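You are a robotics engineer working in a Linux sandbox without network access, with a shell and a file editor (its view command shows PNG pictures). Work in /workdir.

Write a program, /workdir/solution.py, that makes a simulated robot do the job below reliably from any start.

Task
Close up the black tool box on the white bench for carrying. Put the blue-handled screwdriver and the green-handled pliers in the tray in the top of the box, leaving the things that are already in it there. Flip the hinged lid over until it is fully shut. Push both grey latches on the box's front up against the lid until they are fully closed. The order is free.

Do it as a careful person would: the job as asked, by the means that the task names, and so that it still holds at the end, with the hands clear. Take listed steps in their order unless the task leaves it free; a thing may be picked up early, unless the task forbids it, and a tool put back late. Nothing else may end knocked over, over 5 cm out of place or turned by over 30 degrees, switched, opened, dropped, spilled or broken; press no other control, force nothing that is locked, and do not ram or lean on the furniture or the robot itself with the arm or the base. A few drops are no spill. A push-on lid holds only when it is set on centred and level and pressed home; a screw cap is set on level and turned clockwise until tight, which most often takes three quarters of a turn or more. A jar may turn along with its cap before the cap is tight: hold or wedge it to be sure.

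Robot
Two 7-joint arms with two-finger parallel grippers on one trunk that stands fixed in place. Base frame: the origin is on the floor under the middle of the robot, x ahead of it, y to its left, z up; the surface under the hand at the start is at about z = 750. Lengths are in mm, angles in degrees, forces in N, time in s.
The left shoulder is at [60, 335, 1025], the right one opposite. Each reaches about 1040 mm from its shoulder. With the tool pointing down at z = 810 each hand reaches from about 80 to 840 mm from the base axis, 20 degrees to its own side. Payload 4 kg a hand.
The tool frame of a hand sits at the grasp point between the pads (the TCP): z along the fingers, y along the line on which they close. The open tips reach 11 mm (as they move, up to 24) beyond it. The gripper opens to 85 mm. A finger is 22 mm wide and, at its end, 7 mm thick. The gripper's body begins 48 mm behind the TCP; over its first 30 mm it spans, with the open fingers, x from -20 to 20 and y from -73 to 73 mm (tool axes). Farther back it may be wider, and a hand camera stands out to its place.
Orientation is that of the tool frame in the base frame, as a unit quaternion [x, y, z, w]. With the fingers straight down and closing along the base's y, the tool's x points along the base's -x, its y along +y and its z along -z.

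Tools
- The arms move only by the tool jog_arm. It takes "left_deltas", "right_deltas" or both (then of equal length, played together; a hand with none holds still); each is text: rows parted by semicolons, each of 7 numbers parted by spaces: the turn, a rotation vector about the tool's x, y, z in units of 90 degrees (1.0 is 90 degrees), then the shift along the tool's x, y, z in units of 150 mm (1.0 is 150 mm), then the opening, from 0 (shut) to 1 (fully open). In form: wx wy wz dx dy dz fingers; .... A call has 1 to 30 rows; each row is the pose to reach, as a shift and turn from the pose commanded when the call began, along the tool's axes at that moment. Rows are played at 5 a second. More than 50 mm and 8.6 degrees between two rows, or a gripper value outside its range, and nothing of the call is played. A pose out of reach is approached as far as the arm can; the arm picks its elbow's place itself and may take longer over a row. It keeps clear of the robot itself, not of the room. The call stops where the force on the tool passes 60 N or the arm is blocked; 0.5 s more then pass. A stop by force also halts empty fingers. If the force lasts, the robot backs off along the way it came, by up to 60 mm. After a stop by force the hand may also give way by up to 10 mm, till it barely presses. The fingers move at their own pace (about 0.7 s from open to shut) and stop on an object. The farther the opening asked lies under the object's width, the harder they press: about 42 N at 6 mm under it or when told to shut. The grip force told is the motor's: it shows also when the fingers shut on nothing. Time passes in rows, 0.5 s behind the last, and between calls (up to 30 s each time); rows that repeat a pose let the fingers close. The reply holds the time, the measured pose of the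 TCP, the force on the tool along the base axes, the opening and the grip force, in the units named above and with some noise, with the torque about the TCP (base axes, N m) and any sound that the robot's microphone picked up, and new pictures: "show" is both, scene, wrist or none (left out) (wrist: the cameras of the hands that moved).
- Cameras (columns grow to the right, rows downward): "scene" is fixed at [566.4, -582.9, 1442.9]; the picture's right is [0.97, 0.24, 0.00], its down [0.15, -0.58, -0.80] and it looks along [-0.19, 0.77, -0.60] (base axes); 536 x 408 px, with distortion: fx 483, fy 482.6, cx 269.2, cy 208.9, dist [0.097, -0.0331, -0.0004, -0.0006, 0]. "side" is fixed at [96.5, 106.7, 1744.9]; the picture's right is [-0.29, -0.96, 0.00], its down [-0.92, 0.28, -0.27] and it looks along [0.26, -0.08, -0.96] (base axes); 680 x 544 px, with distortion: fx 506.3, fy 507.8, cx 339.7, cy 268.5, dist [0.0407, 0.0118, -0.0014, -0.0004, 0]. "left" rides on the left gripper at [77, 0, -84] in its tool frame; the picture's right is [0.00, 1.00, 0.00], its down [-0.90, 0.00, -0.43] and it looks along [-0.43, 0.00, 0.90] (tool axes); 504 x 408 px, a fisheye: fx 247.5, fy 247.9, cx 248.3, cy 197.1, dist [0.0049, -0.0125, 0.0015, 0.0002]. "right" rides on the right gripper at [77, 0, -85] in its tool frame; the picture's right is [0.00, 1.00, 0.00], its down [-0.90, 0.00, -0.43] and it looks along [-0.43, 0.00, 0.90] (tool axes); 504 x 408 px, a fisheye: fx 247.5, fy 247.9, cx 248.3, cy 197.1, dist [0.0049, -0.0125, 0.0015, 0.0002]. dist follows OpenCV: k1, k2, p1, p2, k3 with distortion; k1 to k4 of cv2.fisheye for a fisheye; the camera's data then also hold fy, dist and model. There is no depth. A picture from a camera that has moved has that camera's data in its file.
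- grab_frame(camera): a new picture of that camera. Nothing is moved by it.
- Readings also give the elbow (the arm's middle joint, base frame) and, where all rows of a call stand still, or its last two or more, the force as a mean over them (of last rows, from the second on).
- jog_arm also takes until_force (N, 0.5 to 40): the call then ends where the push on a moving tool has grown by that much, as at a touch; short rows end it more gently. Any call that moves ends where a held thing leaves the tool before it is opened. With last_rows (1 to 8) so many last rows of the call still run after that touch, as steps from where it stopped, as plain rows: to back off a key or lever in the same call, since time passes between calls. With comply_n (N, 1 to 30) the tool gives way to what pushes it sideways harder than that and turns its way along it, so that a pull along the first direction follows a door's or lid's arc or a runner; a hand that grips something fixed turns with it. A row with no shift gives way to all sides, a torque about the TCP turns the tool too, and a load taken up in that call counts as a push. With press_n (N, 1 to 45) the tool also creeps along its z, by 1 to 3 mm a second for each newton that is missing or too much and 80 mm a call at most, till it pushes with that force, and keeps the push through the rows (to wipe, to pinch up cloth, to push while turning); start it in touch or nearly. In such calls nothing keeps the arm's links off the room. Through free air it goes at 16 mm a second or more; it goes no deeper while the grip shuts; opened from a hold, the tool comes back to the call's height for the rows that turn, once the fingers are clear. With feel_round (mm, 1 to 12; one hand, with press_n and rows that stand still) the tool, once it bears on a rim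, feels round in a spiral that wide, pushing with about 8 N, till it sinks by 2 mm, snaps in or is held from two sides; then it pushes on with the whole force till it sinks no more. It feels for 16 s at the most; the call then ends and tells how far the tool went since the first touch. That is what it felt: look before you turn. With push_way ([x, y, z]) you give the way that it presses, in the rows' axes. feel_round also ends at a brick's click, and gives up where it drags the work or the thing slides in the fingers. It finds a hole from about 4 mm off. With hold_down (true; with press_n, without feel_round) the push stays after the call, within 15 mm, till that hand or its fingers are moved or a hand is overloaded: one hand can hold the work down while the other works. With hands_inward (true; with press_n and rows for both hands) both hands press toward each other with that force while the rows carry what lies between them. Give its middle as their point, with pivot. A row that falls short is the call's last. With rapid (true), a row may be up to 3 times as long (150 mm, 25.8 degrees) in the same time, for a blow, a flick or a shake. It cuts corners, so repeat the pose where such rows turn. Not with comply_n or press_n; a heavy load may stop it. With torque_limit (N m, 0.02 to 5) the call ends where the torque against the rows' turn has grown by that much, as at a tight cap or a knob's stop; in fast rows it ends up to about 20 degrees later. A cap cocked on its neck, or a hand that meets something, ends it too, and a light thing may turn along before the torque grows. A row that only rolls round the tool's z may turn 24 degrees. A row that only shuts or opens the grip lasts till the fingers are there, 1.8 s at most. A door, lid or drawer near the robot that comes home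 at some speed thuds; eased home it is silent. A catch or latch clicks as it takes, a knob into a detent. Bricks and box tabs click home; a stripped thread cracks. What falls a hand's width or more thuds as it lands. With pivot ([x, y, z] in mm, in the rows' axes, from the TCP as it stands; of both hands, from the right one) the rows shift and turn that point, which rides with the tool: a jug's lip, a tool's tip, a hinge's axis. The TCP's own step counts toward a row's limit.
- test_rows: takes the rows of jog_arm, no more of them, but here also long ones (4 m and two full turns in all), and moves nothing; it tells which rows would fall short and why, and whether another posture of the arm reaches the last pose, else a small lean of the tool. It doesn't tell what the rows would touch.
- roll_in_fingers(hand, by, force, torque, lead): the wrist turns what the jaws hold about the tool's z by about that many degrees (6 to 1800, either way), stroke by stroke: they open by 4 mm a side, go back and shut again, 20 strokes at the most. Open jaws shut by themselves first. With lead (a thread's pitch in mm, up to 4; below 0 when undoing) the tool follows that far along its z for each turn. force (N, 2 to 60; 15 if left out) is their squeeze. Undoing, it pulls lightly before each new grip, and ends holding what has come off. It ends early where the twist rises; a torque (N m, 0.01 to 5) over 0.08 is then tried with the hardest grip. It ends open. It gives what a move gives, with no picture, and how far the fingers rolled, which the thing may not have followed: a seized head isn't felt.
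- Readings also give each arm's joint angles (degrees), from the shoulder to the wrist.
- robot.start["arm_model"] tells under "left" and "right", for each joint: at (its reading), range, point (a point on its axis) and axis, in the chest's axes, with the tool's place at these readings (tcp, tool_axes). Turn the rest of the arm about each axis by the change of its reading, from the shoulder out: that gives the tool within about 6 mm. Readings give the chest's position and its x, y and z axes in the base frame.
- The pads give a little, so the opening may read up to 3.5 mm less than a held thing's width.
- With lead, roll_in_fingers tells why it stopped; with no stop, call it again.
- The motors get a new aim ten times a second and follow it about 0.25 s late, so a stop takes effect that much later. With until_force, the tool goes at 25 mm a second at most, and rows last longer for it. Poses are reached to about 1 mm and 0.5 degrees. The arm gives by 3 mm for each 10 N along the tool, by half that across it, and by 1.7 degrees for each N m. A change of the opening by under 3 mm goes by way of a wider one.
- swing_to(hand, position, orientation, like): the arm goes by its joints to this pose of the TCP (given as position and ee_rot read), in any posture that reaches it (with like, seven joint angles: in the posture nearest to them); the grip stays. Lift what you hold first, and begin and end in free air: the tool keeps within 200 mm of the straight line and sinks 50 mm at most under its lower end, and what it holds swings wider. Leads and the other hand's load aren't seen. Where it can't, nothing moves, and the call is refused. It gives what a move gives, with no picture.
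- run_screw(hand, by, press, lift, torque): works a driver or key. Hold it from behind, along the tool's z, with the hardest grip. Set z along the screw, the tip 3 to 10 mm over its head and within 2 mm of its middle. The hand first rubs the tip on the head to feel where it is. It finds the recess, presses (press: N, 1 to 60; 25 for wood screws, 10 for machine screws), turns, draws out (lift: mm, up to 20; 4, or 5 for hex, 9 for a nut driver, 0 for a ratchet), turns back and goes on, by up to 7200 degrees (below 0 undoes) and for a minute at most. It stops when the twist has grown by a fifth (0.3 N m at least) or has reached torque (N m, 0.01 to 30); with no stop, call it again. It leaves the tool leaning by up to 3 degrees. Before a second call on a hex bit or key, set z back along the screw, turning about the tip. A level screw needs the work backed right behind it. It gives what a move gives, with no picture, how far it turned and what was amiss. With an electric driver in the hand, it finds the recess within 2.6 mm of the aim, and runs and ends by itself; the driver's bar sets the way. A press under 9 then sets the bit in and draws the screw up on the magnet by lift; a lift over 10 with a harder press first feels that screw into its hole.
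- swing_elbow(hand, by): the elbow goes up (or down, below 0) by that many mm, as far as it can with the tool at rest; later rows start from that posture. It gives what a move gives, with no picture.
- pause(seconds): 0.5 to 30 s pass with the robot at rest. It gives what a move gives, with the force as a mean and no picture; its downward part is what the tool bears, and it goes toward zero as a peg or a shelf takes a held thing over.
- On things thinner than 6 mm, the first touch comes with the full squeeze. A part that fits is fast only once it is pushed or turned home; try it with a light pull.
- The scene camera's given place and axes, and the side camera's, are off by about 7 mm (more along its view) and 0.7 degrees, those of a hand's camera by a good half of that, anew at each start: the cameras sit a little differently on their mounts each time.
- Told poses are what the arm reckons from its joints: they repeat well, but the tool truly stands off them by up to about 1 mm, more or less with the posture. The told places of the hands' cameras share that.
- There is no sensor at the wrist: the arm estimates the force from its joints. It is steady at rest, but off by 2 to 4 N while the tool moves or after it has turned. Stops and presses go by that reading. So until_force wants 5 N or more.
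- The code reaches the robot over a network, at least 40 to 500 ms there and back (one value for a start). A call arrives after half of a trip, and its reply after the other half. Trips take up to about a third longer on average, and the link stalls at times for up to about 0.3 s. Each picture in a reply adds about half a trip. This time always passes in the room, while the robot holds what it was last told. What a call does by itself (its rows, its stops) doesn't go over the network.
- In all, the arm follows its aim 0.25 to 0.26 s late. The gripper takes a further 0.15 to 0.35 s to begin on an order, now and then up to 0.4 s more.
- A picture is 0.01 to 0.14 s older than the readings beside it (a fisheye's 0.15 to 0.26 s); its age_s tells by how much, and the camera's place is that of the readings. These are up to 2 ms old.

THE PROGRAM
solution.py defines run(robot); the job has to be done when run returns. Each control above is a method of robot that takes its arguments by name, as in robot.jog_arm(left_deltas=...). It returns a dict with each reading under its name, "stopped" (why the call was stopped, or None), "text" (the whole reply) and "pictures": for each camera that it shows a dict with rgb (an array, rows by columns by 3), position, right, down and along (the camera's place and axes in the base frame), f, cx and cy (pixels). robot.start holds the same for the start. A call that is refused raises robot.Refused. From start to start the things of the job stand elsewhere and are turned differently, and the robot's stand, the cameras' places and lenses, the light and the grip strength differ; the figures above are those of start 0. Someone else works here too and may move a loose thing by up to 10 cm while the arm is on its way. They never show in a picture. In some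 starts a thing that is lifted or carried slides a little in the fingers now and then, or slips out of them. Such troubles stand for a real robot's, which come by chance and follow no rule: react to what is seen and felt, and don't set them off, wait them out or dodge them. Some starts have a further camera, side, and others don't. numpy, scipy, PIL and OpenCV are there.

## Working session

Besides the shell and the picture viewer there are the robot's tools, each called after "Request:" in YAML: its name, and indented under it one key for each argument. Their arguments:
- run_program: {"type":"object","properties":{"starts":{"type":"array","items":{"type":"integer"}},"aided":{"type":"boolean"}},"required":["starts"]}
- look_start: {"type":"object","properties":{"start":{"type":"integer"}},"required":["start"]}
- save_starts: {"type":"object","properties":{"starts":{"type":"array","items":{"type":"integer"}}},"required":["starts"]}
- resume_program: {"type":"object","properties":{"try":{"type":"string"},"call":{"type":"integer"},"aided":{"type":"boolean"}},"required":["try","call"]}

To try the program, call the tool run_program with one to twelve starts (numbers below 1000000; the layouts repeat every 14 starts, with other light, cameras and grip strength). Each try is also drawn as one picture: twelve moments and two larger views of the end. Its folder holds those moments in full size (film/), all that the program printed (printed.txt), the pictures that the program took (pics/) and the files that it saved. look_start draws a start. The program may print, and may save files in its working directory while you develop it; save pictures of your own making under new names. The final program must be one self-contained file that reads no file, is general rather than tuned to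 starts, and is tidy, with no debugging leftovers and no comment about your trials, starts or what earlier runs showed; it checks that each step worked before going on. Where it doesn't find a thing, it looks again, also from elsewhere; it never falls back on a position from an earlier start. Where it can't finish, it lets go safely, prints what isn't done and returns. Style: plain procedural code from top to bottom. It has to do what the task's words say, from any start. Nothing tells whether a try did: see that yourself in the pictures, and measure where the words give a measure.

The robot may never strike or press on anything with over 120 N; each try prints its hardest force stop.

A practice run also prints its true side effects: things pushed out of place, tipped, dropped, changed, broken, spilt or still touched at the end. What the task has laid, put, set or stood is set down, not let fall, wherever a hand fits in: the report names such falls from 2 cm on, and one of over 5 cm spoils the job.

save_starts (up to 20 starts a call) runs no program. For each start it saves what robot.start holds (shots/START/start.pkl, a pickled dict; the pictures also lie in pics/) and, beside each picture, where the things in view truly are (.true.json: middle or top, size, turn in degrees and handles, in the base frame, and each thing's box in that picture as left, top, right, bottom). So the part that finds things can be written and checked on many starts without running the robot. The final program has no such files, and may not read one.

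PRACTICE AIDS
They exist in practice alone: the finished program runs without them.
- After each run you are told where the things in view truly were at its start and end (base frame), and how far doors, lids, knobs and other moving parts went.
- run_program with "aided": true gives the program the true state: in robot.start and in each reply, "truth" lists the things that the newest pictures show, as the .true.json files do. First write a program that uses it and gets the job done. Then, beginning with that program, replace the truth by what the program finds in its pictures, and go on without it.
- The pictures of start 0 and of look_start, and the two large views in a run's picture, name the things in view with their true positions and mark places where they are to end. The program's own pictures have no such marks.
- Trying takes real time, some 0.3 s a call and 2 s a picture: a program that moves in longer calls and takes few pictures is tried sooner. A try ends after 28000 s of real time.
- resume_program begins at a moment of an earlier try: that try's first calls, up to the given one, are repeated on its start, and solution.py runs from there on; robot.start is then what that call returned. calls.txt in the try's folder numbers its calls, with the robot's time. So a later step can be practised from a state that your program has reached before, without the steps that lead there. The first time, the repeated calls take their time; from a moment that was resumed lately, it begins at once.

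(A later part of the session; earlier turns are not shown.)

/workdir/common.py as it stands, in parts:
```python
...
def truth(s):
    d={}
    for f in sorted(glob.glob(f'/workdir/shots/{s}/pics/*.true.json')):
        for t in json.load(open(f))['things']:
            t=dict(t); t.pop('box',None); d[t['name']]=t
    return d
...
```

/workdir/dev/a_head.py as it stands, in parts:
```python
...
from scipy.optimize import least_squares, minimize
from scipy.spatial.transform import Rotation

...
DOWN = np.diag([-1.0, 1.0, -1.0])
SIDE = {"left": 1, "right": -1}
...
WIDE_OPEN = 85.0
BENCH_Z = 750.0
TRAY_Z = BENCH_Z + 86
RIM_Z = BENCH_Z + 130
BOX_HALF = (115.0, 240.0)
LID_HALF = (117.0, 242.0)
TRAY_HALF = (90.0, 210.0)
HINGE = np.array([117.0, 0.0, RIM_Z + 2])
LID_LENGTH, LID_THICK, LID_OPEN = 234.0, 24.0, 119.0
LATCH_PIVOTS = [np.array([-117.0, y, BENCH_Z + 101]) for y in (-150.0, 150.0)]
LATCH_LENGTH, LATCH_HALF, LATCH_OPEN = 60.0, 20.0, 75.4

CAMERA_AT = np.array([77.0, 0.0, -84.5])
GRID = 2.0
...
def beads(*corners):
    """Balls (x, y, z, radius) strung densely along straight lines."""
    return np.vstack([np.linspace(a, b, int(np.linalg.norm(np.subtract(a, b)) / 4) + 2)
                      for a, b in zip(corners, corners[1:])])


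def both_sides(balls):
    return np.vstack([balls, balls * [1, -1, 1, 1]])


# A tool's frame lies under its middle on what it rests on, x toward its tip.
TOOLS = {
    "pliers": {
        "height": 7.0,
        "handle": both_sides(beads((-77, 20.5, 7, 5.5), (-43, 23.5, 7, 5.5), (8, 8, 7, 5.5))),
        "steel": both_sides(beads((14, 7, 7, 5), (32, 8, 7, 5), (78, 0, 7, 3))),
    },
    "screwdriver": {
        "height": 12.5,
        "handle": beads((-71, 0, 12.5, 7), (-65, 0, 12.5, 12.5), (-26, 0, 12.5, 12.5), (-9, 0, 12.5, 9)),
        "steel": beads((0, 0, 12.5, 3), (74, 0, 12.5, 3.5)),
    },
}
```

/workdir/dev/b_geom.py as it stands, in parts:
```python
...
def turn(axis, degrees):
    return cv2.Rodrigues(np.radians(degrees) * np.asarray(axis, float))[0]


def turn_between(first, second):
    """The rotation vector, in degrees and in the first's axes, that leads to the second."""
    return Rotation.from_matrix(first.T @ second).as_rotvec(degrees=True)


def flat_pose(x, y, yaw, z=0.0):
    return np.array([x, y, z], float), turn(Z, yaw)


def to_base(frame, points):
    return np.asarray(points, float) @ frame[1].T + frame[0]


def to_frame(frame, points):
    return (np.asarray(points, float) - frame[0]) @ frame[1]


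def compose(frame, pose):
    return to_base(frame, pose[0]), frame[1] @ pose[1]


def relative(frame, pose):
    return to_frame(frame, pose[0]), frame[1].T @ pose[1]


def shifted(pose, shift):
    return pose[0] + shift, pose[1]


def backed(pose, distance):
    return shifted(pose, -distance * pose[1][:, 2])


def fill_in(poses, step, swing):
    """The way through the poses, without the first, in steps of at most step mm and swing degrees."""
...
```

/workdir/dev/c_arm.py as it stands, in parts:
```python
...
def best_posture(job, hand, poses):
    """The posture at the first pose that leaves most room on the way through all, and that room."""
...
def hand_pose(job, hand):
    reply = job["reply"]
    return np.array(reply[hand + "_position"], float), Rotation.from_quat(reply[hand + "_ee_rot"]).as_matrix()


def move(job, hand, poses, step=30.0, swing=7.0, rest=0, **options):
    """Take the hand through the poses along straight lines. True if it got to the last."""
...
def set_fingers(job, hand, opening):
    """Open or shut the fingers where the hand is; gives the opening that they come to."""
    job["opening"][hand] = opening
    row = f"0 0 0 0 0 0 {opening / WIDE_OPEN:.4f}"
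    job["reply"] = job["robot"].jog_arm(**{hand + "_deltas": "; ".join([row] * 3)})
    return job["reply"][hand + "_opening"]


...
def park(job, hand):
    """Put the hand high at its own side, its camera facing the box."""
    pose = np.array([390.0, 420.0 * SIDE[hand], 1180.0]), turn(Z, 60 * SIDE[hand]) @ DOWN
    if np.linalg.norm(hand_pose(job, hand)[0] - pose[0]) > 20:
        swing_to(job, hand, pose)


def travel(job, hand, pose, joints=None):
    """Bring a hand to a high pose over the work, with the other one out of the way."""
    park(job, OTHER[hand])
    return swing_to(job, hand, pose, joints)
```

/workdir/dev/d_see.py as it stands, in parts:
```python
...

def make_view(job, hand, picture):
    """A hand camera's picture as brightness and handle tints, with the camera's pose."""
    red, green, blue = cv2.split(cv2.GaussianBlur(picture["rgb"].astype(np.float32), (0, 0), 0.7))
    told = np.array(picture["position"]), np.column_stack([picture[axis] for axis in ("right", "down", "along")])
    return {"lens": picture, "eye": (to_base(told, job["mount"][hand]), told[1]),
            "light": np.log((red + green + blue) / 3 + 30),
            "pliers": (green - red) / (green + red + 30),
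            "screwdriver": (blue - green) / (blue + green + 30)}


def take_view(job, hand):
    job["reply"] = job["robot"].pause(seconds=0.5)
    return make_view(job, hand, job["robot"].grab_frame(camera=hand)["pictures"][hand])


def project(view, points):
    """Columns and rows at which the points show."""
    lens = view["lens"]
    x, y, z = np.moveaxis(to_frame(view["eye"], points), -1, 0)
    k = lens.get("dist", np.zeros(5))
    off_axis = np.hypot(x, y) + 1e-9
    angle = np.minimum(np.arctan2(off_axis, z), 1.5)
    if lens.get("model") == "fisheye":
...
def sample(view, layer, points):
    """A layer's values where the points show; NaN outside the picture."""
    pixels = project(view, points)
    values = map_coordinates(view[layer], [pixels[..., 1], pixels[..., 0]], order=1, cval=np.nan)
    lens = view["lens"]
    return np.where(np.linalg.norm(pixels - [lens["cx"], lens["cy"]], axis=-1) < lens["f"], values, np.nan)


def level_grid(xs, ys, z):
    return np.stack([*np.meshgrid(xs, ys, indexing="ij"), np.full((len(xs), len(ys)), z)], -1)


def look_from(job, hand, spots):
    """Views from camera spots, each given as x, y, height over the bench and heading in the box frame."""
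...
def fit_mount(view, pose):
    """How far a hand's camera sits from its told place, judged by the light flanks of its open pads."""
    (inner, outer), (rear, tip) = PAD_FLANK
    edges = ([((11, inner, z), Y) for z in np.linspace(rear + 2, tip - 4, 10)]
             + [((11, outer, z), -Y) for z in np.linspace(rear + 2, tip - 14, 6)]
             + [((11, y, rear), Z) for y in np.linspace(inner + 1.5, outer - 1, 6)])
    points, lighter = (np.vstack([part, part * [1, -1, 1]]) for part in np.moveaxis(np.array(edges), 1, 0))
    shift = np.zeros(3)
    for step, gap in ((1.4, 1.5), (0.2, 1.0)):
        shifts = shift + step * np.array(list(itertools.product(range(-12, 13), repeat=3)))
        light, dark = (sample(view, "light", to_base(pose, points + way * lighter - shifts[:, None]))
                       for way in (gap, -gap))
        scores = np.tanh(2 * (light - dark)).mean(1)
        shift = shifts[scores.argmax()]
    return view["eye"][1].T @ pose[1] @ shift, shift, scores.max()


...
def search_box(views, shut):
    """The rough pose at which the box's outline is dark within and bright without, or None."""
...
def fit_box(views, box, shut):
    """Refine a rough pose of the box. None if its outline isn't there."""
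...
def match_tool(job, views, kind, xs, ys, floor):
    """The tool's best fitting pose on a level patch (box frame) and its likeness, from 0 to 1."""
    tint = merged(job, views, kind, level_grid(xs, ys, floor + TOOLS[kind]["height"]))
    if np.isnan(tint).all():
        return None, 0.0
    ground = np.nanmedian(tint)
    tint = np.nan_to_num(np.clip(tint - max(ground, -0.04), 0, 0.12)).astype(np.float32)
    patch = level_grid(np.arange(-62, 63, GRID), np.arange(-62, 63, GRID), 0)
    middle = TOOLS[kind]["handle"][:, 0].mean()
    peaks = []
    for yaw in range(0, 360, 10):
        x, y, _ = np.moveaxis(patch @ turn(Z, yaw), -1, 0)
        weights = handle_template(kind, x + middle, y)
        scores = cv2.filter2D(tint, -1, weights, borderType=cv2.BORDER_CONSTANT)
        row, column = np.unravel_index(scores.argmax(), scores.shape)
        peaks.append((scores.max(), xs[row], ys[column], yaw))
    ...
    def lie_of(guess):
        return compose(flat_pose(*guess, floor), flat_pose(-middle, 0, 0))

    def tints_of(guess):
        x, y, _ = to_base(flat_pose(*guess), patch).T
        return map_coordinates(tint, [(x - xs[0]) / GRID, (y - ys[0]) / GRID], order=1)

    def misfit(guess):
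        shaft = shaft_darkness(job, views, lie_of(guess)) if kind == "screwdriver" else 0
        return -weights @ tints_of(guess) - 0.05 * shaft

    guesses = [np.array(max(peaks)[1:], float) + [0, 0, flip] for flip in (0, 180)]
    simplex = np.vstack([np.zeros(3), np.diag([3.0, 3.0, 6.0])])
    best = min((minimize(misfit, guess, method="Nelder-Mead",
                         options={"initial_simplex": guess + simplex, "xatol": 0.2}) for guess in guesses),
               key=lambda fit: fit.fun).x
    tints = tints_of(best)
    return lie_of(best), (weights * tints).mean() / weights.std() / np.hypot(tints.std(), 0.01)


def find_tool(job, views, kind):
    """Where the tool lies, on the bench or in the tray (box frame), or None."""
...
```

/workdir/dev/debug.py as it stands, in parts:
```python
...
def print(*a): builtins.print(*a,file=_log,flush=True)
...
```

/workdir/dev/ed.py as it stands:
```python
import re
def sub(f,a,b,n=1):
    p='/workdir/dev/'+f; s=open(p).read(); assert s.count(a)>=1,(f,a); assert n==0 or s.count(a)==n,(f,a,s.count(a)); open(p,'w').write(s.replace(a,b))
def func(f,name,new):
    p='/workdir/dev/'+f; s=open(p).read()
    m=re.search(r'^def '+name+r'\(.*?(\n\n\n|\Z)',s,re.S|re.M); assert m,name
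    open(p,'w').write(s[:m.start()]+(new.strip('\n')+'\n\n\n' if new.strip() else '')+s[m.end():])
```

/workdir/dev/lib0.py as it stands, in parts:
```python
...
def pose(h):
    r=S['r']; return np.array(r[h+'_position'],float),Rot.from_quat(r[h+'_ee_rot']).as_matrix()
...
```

```bash
cd /workdir/dev && python3 - <<'E'
from ed import *
sub('d_see.py','@ shift, shift, scores.max()','@ shift')
func('d_see.py','make_view','''
def make_view(job, hand, picture):
    """A hand camera's picture as layers of brightness and handle tints, with the camera's pose."""
    red, green, blue = cv2.split(cv2.GaussianBlur(picture["rgb"].astype(np.float32), (0, 0), 0.7))
    axes = np.column_stack([picture[axis] for axis in ("right", "down", "along")])
    return {"lens": picture, "eye": (picture["position"] + axes @ job["mount"][hand], axes),
            "light": np.log((red + green + blue) / 3 + 30),
            "pliers": (green - red) / (green + red + 30),
            "screwdriver": (blue - green) / (blue + green + 30)}
''')
func('d_see.py','take_view','''
def take_view(job, hand):
    """A new view from a hand at rest, with its own fingers blanked out."""
    job["reply"] = job["robot"].pause(seconds=0.5)
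    view = make_view(job, hand, job["robot"].grab_frame(camera=hand)["pictures"][hand])
    fingers = carried(hand_pose(job, hand), finger_balls(job["reply"][hand + "_opening"]))
    radii = 2 + view["lens"]["f"] * fingers[:, 3] / np.linalg.norm(fingers[:, :3] - view["eye"][0], axis=1)
    for (column, row), radius in zip(project(view, fingers[:, :3]), radii):
        for layer in ("light", *TOOLS):
            cv2.circle(view[layer], (round(column), round(row)), round(radius), np.nan, -1)
    return view
''')
sub('d_see.py','''    ground = np.nanmedian(tint)
    tint = np.nan_to_num(np.clip(tint - max(ground, -0.04), 0, 0.12)).astype(np.float32)
''','''    seen = np.isfinite(tint).astype(np.float32)
    tint = np.nan_to_num(np.clip(tint - np.clip(np.nanmedian(tint), -0.04, 0.02), 0, 0.12), nan=0.035)
''')
sub('d_see.py','''    def tints_of(guess):
        x, y, _ = to_base(flat_pose(*guess), patch).T
        return map_coordinates(tint,''','''    def under(guess, layer):
        x, y, _ = to_base(flat_pose(*guess), patch).T
        return map_coordinates(layer,''')
sub('d_see.py','weights @ tints_of(guess)','weights @ under(guess, tint)')
sub('d_see.py','''    tints = tints_of(best)
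    return lie_of(best), (weights * tints).mean() / weights.std() / np.hypot(tints.std(), 0.01)
''','''    shown = under(best, seen) > 0.99
    weights, tints = weights[shown], under(best, tint)[shown]
    if weights[weights > 0].sum() < 0.4:
        return None, 0.0
    return lie_of(best), np.cov(weights, tints)[0, 1] / weights.std() / np.hypot(tints.std(), 0.01)
''')
open('d_see.py','a').write('''def tray_clutter(job, view, lies):
    """Balls on the outlines of whatever lies in the tray, the two tools aside."""
    points = level_grid(np.arange(-84, 89, GRID), np.arange(-200, 201, GRID), TRAY_Z + 8)
    busy = np.zeros(points.shape[:2], bool)
    for layer, least in (("light", 0.07), ("screwdriver", 0.04)):
        picture = cv2.GaussianBlur(sample(view, layer, to_base(job["box"], points)), (0, 0), 1)
        busy |= np.hypot(*np.gradient(picture)) > least
    spots = points[6:-6:2, 6:-6:2][busy[6:-6:2, 6:-6:2]]
    balls = np.column_stack([spots, np.ones(len(spots))])
    for kind, lie in lies.items():
        if lie is not None and len(balls):
            balls = balls[ball_gaps(balls, tool_balls(kind, lie)) > 12]
    return balls


''')
sub('a_head.py','BOX_HALF = (115.0, 240.0)','BOX_HALF = (112.0, 240.0)')
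sub('a_head.py','''(78, 0, 7, 3))),
''','''(78, 0, 7, 3))),
        "grips": [(22, 26, 0), (-48, 57, 45), (55, 16, 100)],
''')
sub('a_head.py','''(74, 0, 12.5, 3.5)),
''','''(74, 0, 12.5, 3.5)),
        "grips": [(-38, 25, 0), (-28, 25, 12), (-52, 25, 20), (-10, 19, 100), (20, 6, 110), (50, 6, 120)],
''')
sub('a_head.py','''x toward its tip.
''','''x toward its tip.
# A grip is its place along the tool, the width there and its cost; from DRAG_COST on it is only fit to drag.
DRAG_COST = 100
''')
E
cat > e_plan.py <<'E'
# ---------------------------------------------------------------- planning a carry (box frame)

def carried(pose, balls):
    return np.column_stack([to_base(pose, balls[:, :3]), balls[:, 3]])


def tool_balls(kind, lie):
    return carried(lie, np.vstack([TOOLS[kind]["handle"], TOOLS[kind]["steel"]]))


def tip_reach(opening):
    """How far the finger tips stand beyond the TCP; they swing on links as they close."""
    return np.sqrt(57.5 ** 2 - (opening / 2 - 5.7) ** 2) - 33


def finger_balls(opening):
    half, tip = opening / 2, tip_reach(opening)
    knuckle = 56 + 7 * opening / WIDE_OPEN, -66 - 23 * opening / WIDE_OPEN
    parts = [beads((x, half + 3.7, tip - 3.7, 3.7), (x, half + 3.7, tip - 35, 3.7)) for x in (-7.3, 0, 7.3)]
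    parts += [beads((0, half + 7, tip - 15, 7), (0, half + 7, tip - 37, 7))]
    parts += [beads((x, half + 9, tip - 44, 8), (x, half + 24, tip - 51, 8), (x, *knuckle, 8)) for x in (-7, 7)]
    parts += [beads((x, half + 7, tip - 46, 7), (x, 13, -77, 7)) for x in (-13, 0, 13)]
    return both_sides(np.vstack(parts))


def ball_gaps(balls, others):
    return (cdist(balls[:, :3], others[:, :3]) - others[:, 3]).min(1, initial=np.inf) - balls[:, 3]


def block_gaps(points, low, high):
    beyond = np.maximum(low - points, points - np.array(high))
    return np.linalg.norm(np.maximum(beyond, 0), axis=1) + np.minimum(beyond.max(1), 0)


def clearance(job, balls, clutter):
    """The least gap between balls and the box's walls, the tray's walls, the latches, the open lid or clutter."""
    points = balls[:, :3]
    section = np.column_stack([block_gaps(points[:, :2], -np.array(BOX_HALF), BOX_HALF), points[:, 2]])
    gaps = [block_gaps(section, (-12, TRAY_Z), (0, RIM_Z)), block_gaps(section, (-25, 0), (-4, TRAY_Z + 26)),
            block_gaps(to_frame((HINGE, turn(Y, LID_OPEN)), points),
                       (-2 * LID_HALF[0], -LID_HALF[1], 0), (0, LID_HALF[1], LID_THICK))]
    gaps += [block_gaps(to_frame((pivot, turn(Y, -angle)), points), (-9, -LATCH_HALF, 0), (9, LATCH_HALF, LATCH_LENGTH))
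             for pivot, angle in zip(LATCH_PIVOTS, job["latches"])]
    return min((np.min(gaps, 0) - balls[:, 3]).min(), ball_gaps(balls, clutter).min())


def is_clear(job, balls, poses, clutter, margin):
    return all(clearance(job, carried(pose, balls), clutter) >= margin for pose in poses[:1] + fill_in(poses, 15, 10))


def grip_choices(kind):
    """Ways to take hold of a lying tool, cheapest first: cost, hand's pose in the tool's frame, width, opening."""
    ways = [(cost + 0.6 * abs(lean) + (0 if abs(tilt) <= 12 else DRAG_COST) + 2.5 * abs(tilt) + 8 * (play < 20)
             + flip / 60, along, width, lean, tilt, flip, play)
            for (along, width, cost), lean, tilt, flip, play in itertools.product(
                TOOLS[kind]["grips"], range(-45, 46, 15), range(-36, 37, 6), (0, 180), (26, 14))]
    for cost, along, width, lean, tilt, flip, play in sorted(ways):
        rot = turn(X, tilt) @ turn(Y, lean) @ turn(Z, flip) @ DOWN
        aim = np.array([along, 0, TOOLS[kind]["height"]]), rot
        fingers = carried(aim, np.vstack([finger_balls(width), finger_balls(width + play)]))
        rise = (FINGER_LIFT - (fingers[:, 2] - fingers[:, 3]).min()) / -rot[2, 2]
        pad_end = to_base(backed(aim, rise), [[x, 0, tip_reach(width)] for x in (-7, 7)])
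        if pad_end[:, 2].min() < aim[0][2] - (3 if cost < DRAG_COST else 1):
            yield cost, backed(aim, rise), width, width + play


def tray_spots(job, kind, clutter):
    """Roomy places for the tool in the tray, lying lengthwise either way round, best first."""
    spots = []
    for yaw, half in itertools.product((90, -90), (-1, 1)):
        lies = [flat_pose(x, half * y, yaw, TRAY_Z) for x in range(-54, 55, 6) for y in range(0, 135, 6)]
        rooms = [min(clearance(job, tool_balls(kind, lie), clutter), 25) + abs(lie[0][1]) / 100 - abs(lie[0][0]) / 20
                 for lie in lies]
        spots.append((max(rooms), lies[np.argmax(rooms)]))
    spots.sort(key=lambda spot: -spot[0])
    return [lie for room, lie in spots if room > spots[0][0] - 8]


def bench_shifts():
    """Level shifts away from the box's front or along it, shortest first."""
    return [np.zeros(3)] + [turn(Z, bearing) @ X * length for length in range(15, 140, 15)
                            for bearing in (180, 135, 225, 90, 270)]


def over_bench(job, lie):
    return compose(job["box"], lie)[0][0] > NEAREST_X


def ways_to_tray(job, lie, spots):
    """Ways for the tool itself: off the floor, out from under a latch if need be, over the rim and down."""
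    for shift in bench_shifts()[:1 if lie[0][2] > BENCH_Z else None]:
        out = shifted(lie, shift + 12 * Z)
        if not shift.any() or over_bench(job, out):
            start = [lie, shifted(lie, 12 * Z), out, at_height(out, CARRY_Z)]
            yield start, [[at_height(spot, CARRY_Z), spot] for spot in spots]


def ways_to_open_bench(job, kind, lie, clutter):
    """Ways along the bench to where the hand can take the tool from straight above."""
    _, grip, _, opening = next(grip_choices(kind))
    hand = np.vstack([finger_balls(opening), HAND_BODY])
    for shift in bench_shifts()[1:]:
        end = shifted(lie, shift)
        holds = [compose(end, (grip[0], turn(Z, flip) @ grip[1])) for flip in (0, 180)]
        if over_bench(job, end) and any(is_clear(job, hand, [hold, backed(hold, HOVER)], clutter, 15) for hold in holds):
            yield [lie, shifted(lie, 5 * Z), shifted(end, 5 * Z)], [[end]]


def plan_carry(job, kind, lie, clutter, skip):
    """A hand, grip and way that bring the tool into the tray, or else out to where it can be taken.

    The first skip grips that would do are passed over, so that a failed one isn't repeated.
    """
    spots = tray_spots(job, kind, clutter)
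    tool = tool_balls(kind, flat_pose(0, 0, 0))
    tool_margin = min(MARGIN, clearance(job, carried(lie, tool), clutter) - 1)
    plans = []
    for cost, grip, width, opening in grip_choices(kind):
        hold = compose(lie, grip)
        approach = [at_height(backed(hold, HOVER), TRAVEL_Z), backed(hold, HOVER), hold]
        if not is_clear(job, np.vstack([finger_balls(opening), HAND_BODY]), approach[::-1], clutter, MARGIN):
            continue
        holding = carried(grip, np.vstack([finger_balls(width), HAND_BODY]))
        ways = ways_to_tray(job, lie, spots) if cost < DRAG_COST else ways_to_open_bench(job, kind, lie, clutter)
        start, ends = next(((start, ends) for start, ends in ways if is_clear(job, tool, start, clutter, tool_margin)
                            and is_clear(job, holding, start, clutter, MARGIN - 1)), (None, []))
        options = []
        for end in (end for end in ends if is_clear(job, holding, start[-1:] + end, clutter, 2)):
            last = compose(end[-1], grip)
            poses = approach + [compose(step, grip) for step in start[2:] + end] + [backed(last, HOVER)]
            for hand in SIDE:
                joints, room = best_posture(job, hand, [compose(job["box"], pose) for pose in poses])
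                options.append((room, {"kind": kind, "hand": hand, "joints": joints, "grip": grip, "width": width,
                                       "opening": opening, "way": start + end}))
        room, plan = max(options, key=lambda option: option[0], default=(0, None))
        if room > 8:
            plans.append(plan)
        if len(plans) > skip:
            break
    return plans[-1] if plans else None


E
cat > f_steps.py <<'E'
# ---------------------------------------------------------------- stowing the tools

def locate_box(job, shut):
    """Look down on the box and note its pose. Gives that view, or None if the box isn't found."""
    for hand in ("right", "right", "left", "left"):
        views = look_from(job, hand, [(-105, 0, 390, 0)])
        before = job["box"]
        rough = search_box(views, shut) if views else None
        box = rough and fit_box(views, rough, shut)
        job["box"] = box or before
        if box and np.linalg.norm(box[0] - before[0]) < 25:
            return views[0]
    return None


def survey(job):
    """Where the tools lie (None if one isn't seen) and what else is in the tray; None without the box."""
    top = locate_box(job, shut=False)
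    if top is None:
        return None
    views = [top]
    lies = dict.fromkeys(TOOLS)
    for hand, spots in BENCH_VIEWS:
        views += look_from(job, hand, spots)
        lies = {kind: lies[kind] or find_tool(job, views, kind) for kind in TOOLS}
        if all(lies.values()):
            break
    return lies, tray_clutter(job, top, lies)


def withdraw(job, hand):
    """Back the hand out along its fingers, then up to where it may swing."""
    out = backed(hand_pose(job, hand), HOVER)
    move(job, hand, [out, at_height(out, max(out[0][2], TRAVEL_Z))], step=20)


def reach_for(job, plan):
    """Bring the open fingers round the tool, looking again on the way. Gives its lie, or None if it has moved."""
    hand, kind, lie = plan["hand"], plan["kind"], plan["way"][0]
    hold = compose(job["box"], compose(lie, plan["grip"]))
    if not travel(job, hand, at_height(backed(hold, HOVER), TRAVEL_Z), plan["joints"]):
        return None
    job["opening"][hand] = plan["opening"]
    for distance in (HOVER, 45):
        if not move(job, hand, [backed(hold, distance)], step=20):
            return None
        around = [lie[0][axis] + np.arange(-130, 131, GRID) for axis in (0, 1)]
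        seen, likeness = match_tool(job, [take_view(job, hand)], kind, *around, lie[0][2])
        print('   close look', kind, distance, seen and relative(lie, seen)[0].round(1), seen and turn_between(lie[1], seen[1]).round(1), likeness)  #DEBUG
        if likeness < 0.5 or np.linalg.norm(seen[0] - lie[0]) > 14 or abs(turn_between(lie[1], seen[1])[2]) > 10:
            return None
        lie = seen
        hold = compose(job["box"], compose(lie, plan["grip"]))
    move(job, hand, [backed(hold, 30)], step=10)
    move(job, hand, [hold], step=3, until_force=10)
    return lie if np.linalg.norm(hand_pose(job, hand)[0] - hold[0]) < 5 else None


def holds(job, plan):
    return max(plan["width"] - 9, 1.5) < job["reply"][plan["hand"] + "_opening"] < plan["width"] + 7


def carry(job, plan):
    """Take the tool along the planned way. True if it was still in the fingers when set down."""
    hand, set_down = plan["hand"], False
    lie = reach_for(job, plan)
    if lie:
        set_fingers(job, hand, 0)
        way = [compose(job["box"], compose(step, plan["grip"])) for step in plan["way"]]
        lifted = shifted(hand_pose(job, hand), way[1][0] - way[0][0])
        if holds(job, plan) and move(job, hand, [lifted], step=4) and holds(job, plan):
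            move(job, hand, way[2:-1] + [shifted(way[-1], min(way[-2][0][2] - way[-1][0][2], 25) * Z)], step=15, swing=5)
        if holds(job, plan):
            set_down = lower(job, plan)
        set_fingers(job, hand, min(plan["opening"], plan["width"] + 14))
    withdraw(job, hand)
    return set_down


def lower(job, plan):
    """Lower the held tool until it, or the fingers, come to rest on what is under it."""
    hand = plan["hand"]
    here = hand_pose(job, hand)
    over_box = (np.abs(to_frame(job["box"], here[0])[:2]) < BOX_HALF).all()
    move(job, hand, [at_height(here, (TRAY_Z if over_box else BENCH_Z) + plan["grip"][0][2])], step=2, until_force=12)
    return holds(job, plan)


def in_tray(kind, lie):
    return lie is not None and lie[0][2] == TRAY_Z and (np.abs(tool_balls(kind, lie)[:, :2]) < TRAY_HALF).all()


def stow_tools(job):
    """Put both tools in the tray. Gives the names of those that aren't in it."""
    unsettled = dict.fromkeys(TOOLS, False)
    misses = dict.fromkeys(TOOLS, 0)
    missing = list(TOOLS)
    for rounds_left in range(14, -1, -1):
        found = survey(job)
        if found is None:
            break
        lies, things = found
        print('survey', job['box'][0].round(1), turn_between(np.eye(3), job['box'][1])[2].round(1), {k: l and (compose(job['box'], l)[0].round(0).tolist(), turn_between(np.eye(3), compose(job['box'], l)[1])[2].round(0).item()) for k, l in lies.items()}, len(things))  #DEBUG
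        missing = [kind for kind in TOOLS if not in_tray(kind, lies[kind])]
        plan = None
        for kind in sorted(TOOLS, key=misses.get):
            if plan is None and rounds_left and lies[kind] and (kind in missing or unsettled[kind]):
                others = [tool_balls(other, lie) for other, lie in lies.items() if lie and other != kind]
                plan = plan_carry(job, kind, lies[kind], np.vstack([things] + others), misses[kind] // 2)
        if plan is None:
            break
        print('plan', plan['kind'], plan['hand'], plan['grip'][0].round(0), plan['grip'][1][:, 2].round(2), plan['opening'], [w[0].round(0).tolist() for w in plan['way']])  #DEBUG
        unsettled[plan["kind"]] = not carry(job, plan)
        misses[plan["kind"]] += unsettled[plan["kind"]]
    return missing


# ---------------------------------------------------------------- lid and latches

def lid_hold(job, angle):
    """The right hand's pose with its fingers astride the lid's end, the lid standing at this angle."""
    rot = turn(X, np.interp(angle, [0, LID_OPEN], [-5, 20])) @ np.column_stack([X, -Z, Y])
    return compose(job["box"], compose((HINGE, turn(Y, angle)), ([-195, -LID_HALF[1], LID_THICK / 2], rot)))


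def flip_lid(job):
    """Take the lid's end loosely between the fingers, lead it over and down, and slip out from under it."""
    arc = [lid_hold(job, angle) for angle in np.linspace(LID_OPEN, 5.5, 25)]
    outside = backed(arc[0], 70)
    high = shifted(outside, [-150, -30, 60])
    joints, _ = best_posture(job, "right", [high, outside] + arc[::4])
    park(job, "right")
    job["opening"]["right"] = 70
    if travel(job, "right", high, joints) and move(job, "right", [outside]):
        take_view(job, "right")  #DEBUG
        if move(job, "right", arc[:1], step=5, until_force=10):
            set_fingers(job, "right", 44)
            move(job, "right", arc[1:], step=12)
        move(job, "right", [backed(hand_pose(job, "right"), 70)], step=5)
    move(job, "right", [at_height(shifted(hand_pose(job, "right"), -40 * Y), high[0][2])])
    park(job, "right")


def lid_is_shut(job):
    """Press lightly on the front of the lid and feel whether it lies on the rim."""
    touch = compose(job["box"], (HINGE + [-200, 0, LID_THICK + tip_reach(0)], DOWN))
    job["opening"]["right"] = 0
    if not (travel(job, "right", shifted(touch, 120 * Z)) and move(job, "right", [shifted(touch, 40 * Z)], rest=3)):
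        return False
    if move(job, "right", [shifted(touch, 10 * Z)], step=4, until_force=8):
        move(job, "right", [shifted(touch, -8 * Z)], step=1, until_force=8)
    gap = hand_pose(job, "right")[0][2] - touch[0][2]
    print('lid gap', gap)  #DEBUG
    withdraw(job, "right")
    return abs(gap) < 4


def latch_push(job, pivot, angle, lean):
    """The pose in which the flank of the shut fingers bears on the tab of a latch standing at this angle.

    The fingers ride up along the tab as the latch rises, so that their friction helps it along.
    """
    tab = pivot + turn(Y, -angle) @ [-10, 0, LATCH_LENGTH]
    rot = turn(Y, -30) @ turn(X, lean) @ DOWN
    from_tip = np.interp(angle, [0, LATCH_OPEN], [10, 26])
    return compose(job["box"], (tab - rot @ [-11, 0, tip_reach(0) - from_tip], rot))


def push_latch(job, pivot, angle):
    """Lift a latch from below and push it on round until it clicks or the box resists."""
    options = []
    for hand, lean in itertools.product(SIDE, (0, -15, 15)):
        arc = [latch_push(job, pivot, step, lean) for step in np.linspace(max(angle + 5, 14), 12, 10)]
        before = shifted(arc[0], -25 * job["box"][1][:, 0])
        joints, room = best_posture(job, hand, [at_height(before, TRAVEL_Z + 30), before] + arc[::3])
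        options.append((min(room, 15) - abs(lean) / 5, hand, joints, before, arc, latch_push(job, pivot, 0, lean)))
    _, hand, joints, before, arc, home = max(options, key=lambda option: option[0])
    job["opening"][hand] = 0
    if not travel(job, hand, at_height(before, TRAVEL_Z + 30), joints):
        return
    inward = job["box"][1][:, 0]
    if move(job, hand, [before], step=20) and move(job, hand, arc, step=5):
        for depth in (-3, 0, 3, 6, 9):
            went = move(job, hand, [shifted(home, depth * inward)], step=1, until_force=20)
            if not went or "click" in job["reply"]["text"]:
                break
    clear = shifted(hand_pose(job, hand), -40 * inward)
    move(job, hand, [clear, at_height(clear, TRAVEL_Z + 30)], step=20)


def run(robot):
    job = {"robot": robot, "reply": robot.start, "opening": dict.fromkeys(SIDE, WIDE_OPEN),
           "mount": dict.fromkeys(SIDE, np.zeros(3)), "latches": [LATCH_OPEN, LATCH_OPEN]}
    pictures = robot.start["pictures"]
    job["mount"] = {hand: fit_mount(make_view(job, hand, pictures[hand]), hand_pose(job, hand)) for hand in SIDE}
    job["box"] = search_box([make_view(job, hand, pictures[hand]) for hand in SIDE], shut=False)
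    print('missing', stow_tools(job))
    flip_lid(job)
    print(locate_box(job, True) is not None, job['box'][0], turn_between(np.eye(3), job['box'][1]))
    print(lid_is_shut(job))
    look_from(job, "right", [(-260, 0, 330, 0)])
    for pivot, angle in zip(LATCH_PIVOTS, job["latches"]):
        push_latch(job, pivot, angle)
    print(locate_box(job, True) is not None, job['box'][0], turn_between(np.eye(3), job['box'][1]))
    look_from(job, "right", [(-260, 0, 330, 0)])
    park(job, "right")
E
python3 - <<'E'
from ed import *
sub('b_geom.py','def backed(','''def at_height(pose, z):
    return shifted(pose, (z - pose[0][2]) * Z)


def backed(''')
sub('a_head.py','from scipy.spatial.transform','from scipy.spatial.distance import cdist\nfrom scipy.spatial.transform')
sub('a_head.py','TRAY_HALF = (90.0, 210.0)','TRAY_HALF = (98.0, 218.0)')
sub('a_head.py','LID_LENGTH, LID_THICK, LID_OPEN = 234.0, 24.0, 119.0','LID_THICK, LID_OPEN = 24.0, 119.0')
sub('a_head.py','''CAMERA_AT =''','''CARRY_Z = RIM_Z + 30
TRAVEL_Z = RIM_Z + 130
HOVER = 110.0
MARGIN = 6.0
FINGER_LIFT = 1.5
NEAREST_X = 275.0
BENCH_VIEWS = [("right", [(-230, 130, 430, 0), (-230, -130, 430, 0)]),
               ("left", [(-200, 0, 330, 0), (-200, 300, 430, 0)]),
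               ("right", [(-200, -300, 430, 0)])]

CAMERA_AT =''')
sub('a_head.py','int(np.linalg.norm(np.subtract(a, b)) / 4) + 2','int(np.linalg.norm(np.subtract(a, b)) / (0.7 * min(a[3], b[3]))) + 2')
sub('a_head.py','''# A tool's frame''','''# Behind the fingers: palm, wrist, the block on one side, and the two cameras on the other.
HAND_BODY = np.vstack([beads((0, -20, -72, 22), (0, 20, -72, 22)),
                       beads((0, 0, -108, 40), (0, 0, -150, 42), (0, 0, -310, 48)),
                       both_sides(beads((-48, 12, -95, 11), (-48, 12, -116, 11))),
                       beads((50, 0, -118, 10), (84, 0, -100, 20)),
                       beads((62, -32, -155, 18), (62, 32, -155, 18))])

# A tool's frame''')
E
cd ..; cat > mk.sh <<'E'
#!/bin/bash
cd /workdir/dev
if [ "$1" = final ]; then cat a_head.py b_geom.py c_arm.py d_see.py e_plan.py f_steps.py | grep -v '#DEBUG' > ../solution.py
else cat a_head.py b_geom.py c_arm.py d_see.py e_plan.py f_steps.py $1 debug.py > ../solution.py; fi
cat a_head.py b_geom.py c_arm.py d_see.py e_plan.py f_steps.py > ../sol.py
E
chmod +x mk.sh; ./mk.sh
cat > dev/off6.py <<'E'
import sys,time,types; sys.path.insert(0,'/workdir')
import common as C
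from sol import *
np.set_printoptions(precision=0,suppress=True,linewidth=200)
N={'pliers':'green pliers','screwdriver':'blue screwdriver'}
things=np.vstack([beads((-48,-22,844,8),(-63,120,844,8)),beads((52,62,844,4),(52,178,844,4),(84,178,844,4),(84,62,844,4),(52,62,844,4))])
def show(plan):
    if not plan: return None
    z=plan['grip'][1][:,2]
    return plan['hand'],plan['grip'][0],'lean %.0f tilt %.0f'%(np.degrees(np.arcsin(z[0])),np.degrees(np.arctan2(z[1],-z[2]))),'flip' if plan['grip'][1][0,0]>0 else '',plan['opening'],plan['way'][2][0]-plan['way'][0][0],plan['way'][-1][0],plan['joints']
if __name__=='__main__':
  for s in range(14):
    st=C.start(s); T=C.truth(s); p=T['tool box lid']['pivot']
    job={'robot':types.SimpleNamespace(start=st),'box':flat_pose(p[0]-117,p[1],0),'latches':[76,76]}
    lies={k:relative(job['box'],flat_pose(*T[n]['centre'][:2],T[n]['yaw'],750)) for k,n in N.items()}
    for k in TOOLS:
        while lies[k][0][2]<800:
            t=time.time()
            plan=plan_carry(job,k,lies[k],np.vstack([things]+[tool_balls(o,l) for o,l in lies.items() if o!=k]),0)
            print(s,k[:4],lies[k][0][:2],*(show(plan) or [None]),'%.1fs'%(time.time()-t))
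            if not plan: break
            lies[k]=plan['way'][-1]
E
python3 dev/off6.py
```

```text
0 plie [-179. -144.] left [28.  2. 28.] lean -15 tilt -6  52 [-45.   0.  12.] [   0. -102.  836.] [ 44.   9.  -2. 106.  -6.  50.  42.] 0.9s
0 scre [-240.  116.] right [-38.   0.  26.] lean 0 tilt 0  51 [-21.  21.  12.] [ 48. -42. 836.] [ 69.  36.   1.  63.  -0.  81. 131.] 0.8s
1 plie [-233. -119.] right [17.  0. 27.] lean 15 tilt 0  52 [ 0.  0. 12.] [  12. -108.  836.] [-13.  -4. -51. 118.   5.  51. 149.] 1.0s
1 scre [-239.  268.] left [-38.   0.  26.] lean 0 tilt 0  51 [ 0.  0. 12.] [  0. 108. 836.] [-35.   7. -51. 109.   6.  67. -47.] 0.5s
2 plie [-233.  -79.] left [22.  0. 26.] lean 0 tilt 0  52 [ 0.  0. 12.] [ -6. 102. 836.] [ 59.  19.  -0.  90.   0.  71. -48.] 0.6s
2 scre [-223.  236.] right [-38.   0.  26.] lean 0 tilt 0  51 [ 0.  0. 12.] [   0. -108.  836.] [  65.   46.    1.   43.   -1.   91. -148.] 0.6s
3 plie [-241. -120.] left [22.  0. 26.] lean 0 tilt 0  40 [ 0.  0. 12.] [ 12.   6. 836.] [ 57.  35.   1.  65.  -0.  80. 100.] 0.9s
3 scre [-187.  184.] right [-38.  -3.  29.] lean 0 tilt 12  51 [ 0.  0. 12.] [-24. 114. 836.] [66. 47.  5. 42.  9. 90.  3.] 1.0s
4 plie [-224.   18.] right [22.  0. 26.] lean 0 tilt 0  52 [ 0.  0. 12.] [ -6. 102. 836.] [ 54.  12.  -0. 100.   0.  68.  38.] 0.8s
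4 scre [-145.  177.] left [63.  0. 25.] lean -45 tilt 0  20 [-74.  74.   5.] [-219.  251.  750.] [-74.  28. -60. 112. -20.  69. 116.] 2.4s
4 scre [-219.  251.] right [-38.   0.  26.] lean 0 tilt 0  51 [ 0.  0. 12.] [   0. -108.  836.] [  67.   37.    1.   60.   -0.   83. -159.] 1.1s
5 plie [-215. -107.] right [22.  0. 26.] lean 0 tilt 0 flip 52 [-45.   0.  12.] [   0. -102.  836.] [  0.  15. -46. 101.  12.  69.  72.] 1.0s
5 scre [-233.  159.] right [-20.   0.  27.] lean -30 tilt 0  51 [ 0.  0. 12.] [  0. 108. 836.] [ 64.  12.   3. 108.   8.  31. -16.] 2.2s
6 plie [-283.   13.] left [22.  0. 26.] lean 0 tilt 0  52 [ 0.  0. 12.] [ -6. 102. 836.] [ 57.  17.  -0.  94.   0.  70. -93.] 0.8s
6 scre [-215.  189.] left [-30.   0.  27.] lean -30 tilt 0  51 [-11.  11.  12.] [   0. -108.  836.] [-65.   8. -67. 119. -27.  55.  94.] 0.7s
7 plie [-245.  -60.] left [22.  0. 26.] lean 0 tilt 0  52 [ 0.  0. 12.] [ -6. 102. 836.] [ 56.  19.  -0.  90.   0.  71. -56.] 0.8s
7 scre [-254.   80.] right [-38.   0.  26.] lean 0 tilt 0  51 [ 0.  0. 12.] [   0. -108.  836.] [ 64.  26.   0.  80.  -0.  74. 125.] 0.6s
8 plie [-248. -102.] left [22.  0. 26.] lean 0 tilt 0  40 [ 0.  0. 12.] [ -6. 102. 836.] [  60.   34.    1.   65.   -0.   80. -141.] 0.9s
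8 scre [-214.  181.] right [-46.   0.  27.] lean 30 tilt 0  51 [-11. -11.  12.] [   0. -108.  836.] [  27.   18.  -12.  101.  -29.   48. -108.] 0.7s
9 plie [-232. -117.] left [22.  0. 26.] lean 0 tilt 0 flip 52 [-30.   0.  12.] [ -6. 102. 836.] [ 36.  29. -39.  82.  18.  76. 151.] 0.9s
9 scre [-218.   44.] right [-38.   0.  26.] lean 0 tilt 0  51 [ 0.  0. 12.] [   0. -108.  836.] [ 61.  22.   0.  86.  -0.  72. 115.] 0.6s
10 plie [-215. -124.] left [27.  0. 27.] lean -15 tilt 0  52 [-21.  21.  12.] [   0. -102.  836.] [ 72.  32.   5.  72.  12.  73. -79.] 1.1s
10 scre [-237.   40.] left [-38.   0.  26.] lean 0 tilt 0  51 [ 0.  0. 12.] [  0. 108. 836.] [48. 23.  0. 84. -0. 73. 29.] 1.3s
11 plie [-207. -114.] left [11.  0. 26.] lean 30 tilt 0  52 [-15.   0.  12.] [ -6. 102. 836.] [ -17.   15.  -61.  113.  -14.   40. -122.] 1.1s
11 scre [-234.   44.] right [-38.   0.  26.] lean 0 tilt 0 flip 51 [ 0.  0. 12.] [   0. -108.  836.] [ 57.  30.   0.  73.  -0.  77. 108.] 0.6s
12 plie [-244. -124.] left [22.  0. 26.] lean 0 tilt 0 flip 52 [-30.   0.  12.] [ -6. 102. 836.] [ 57.  28.   0.  76.  -0.  76. 120.] 1.1s
12 scre [-249.  216.] left [-38.   0.  26.] lean 0 tilt 0  51 [ 0.  0. 12.] [   0. -108.  836.] [-34.   9. -50. 107.   7.  67. -61.] 0.7s
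13 plie [-234.  -68.] left [22.  0. 26.] lean 0 tilt 0  52 [ 0.  0. 12.] [ -6. 102. 836.] [ 59.  20.   0.  89.  -0.  71. -82.] 0.7s
13 scre [-208.  143.] right [-38.   0.  26.] lean 0 tilt 0  51 [-21. -21.  12.] [   0. -108.  836.] [ 65.  35.   1.  64.  -0.  81. 112.] 0.7s
```

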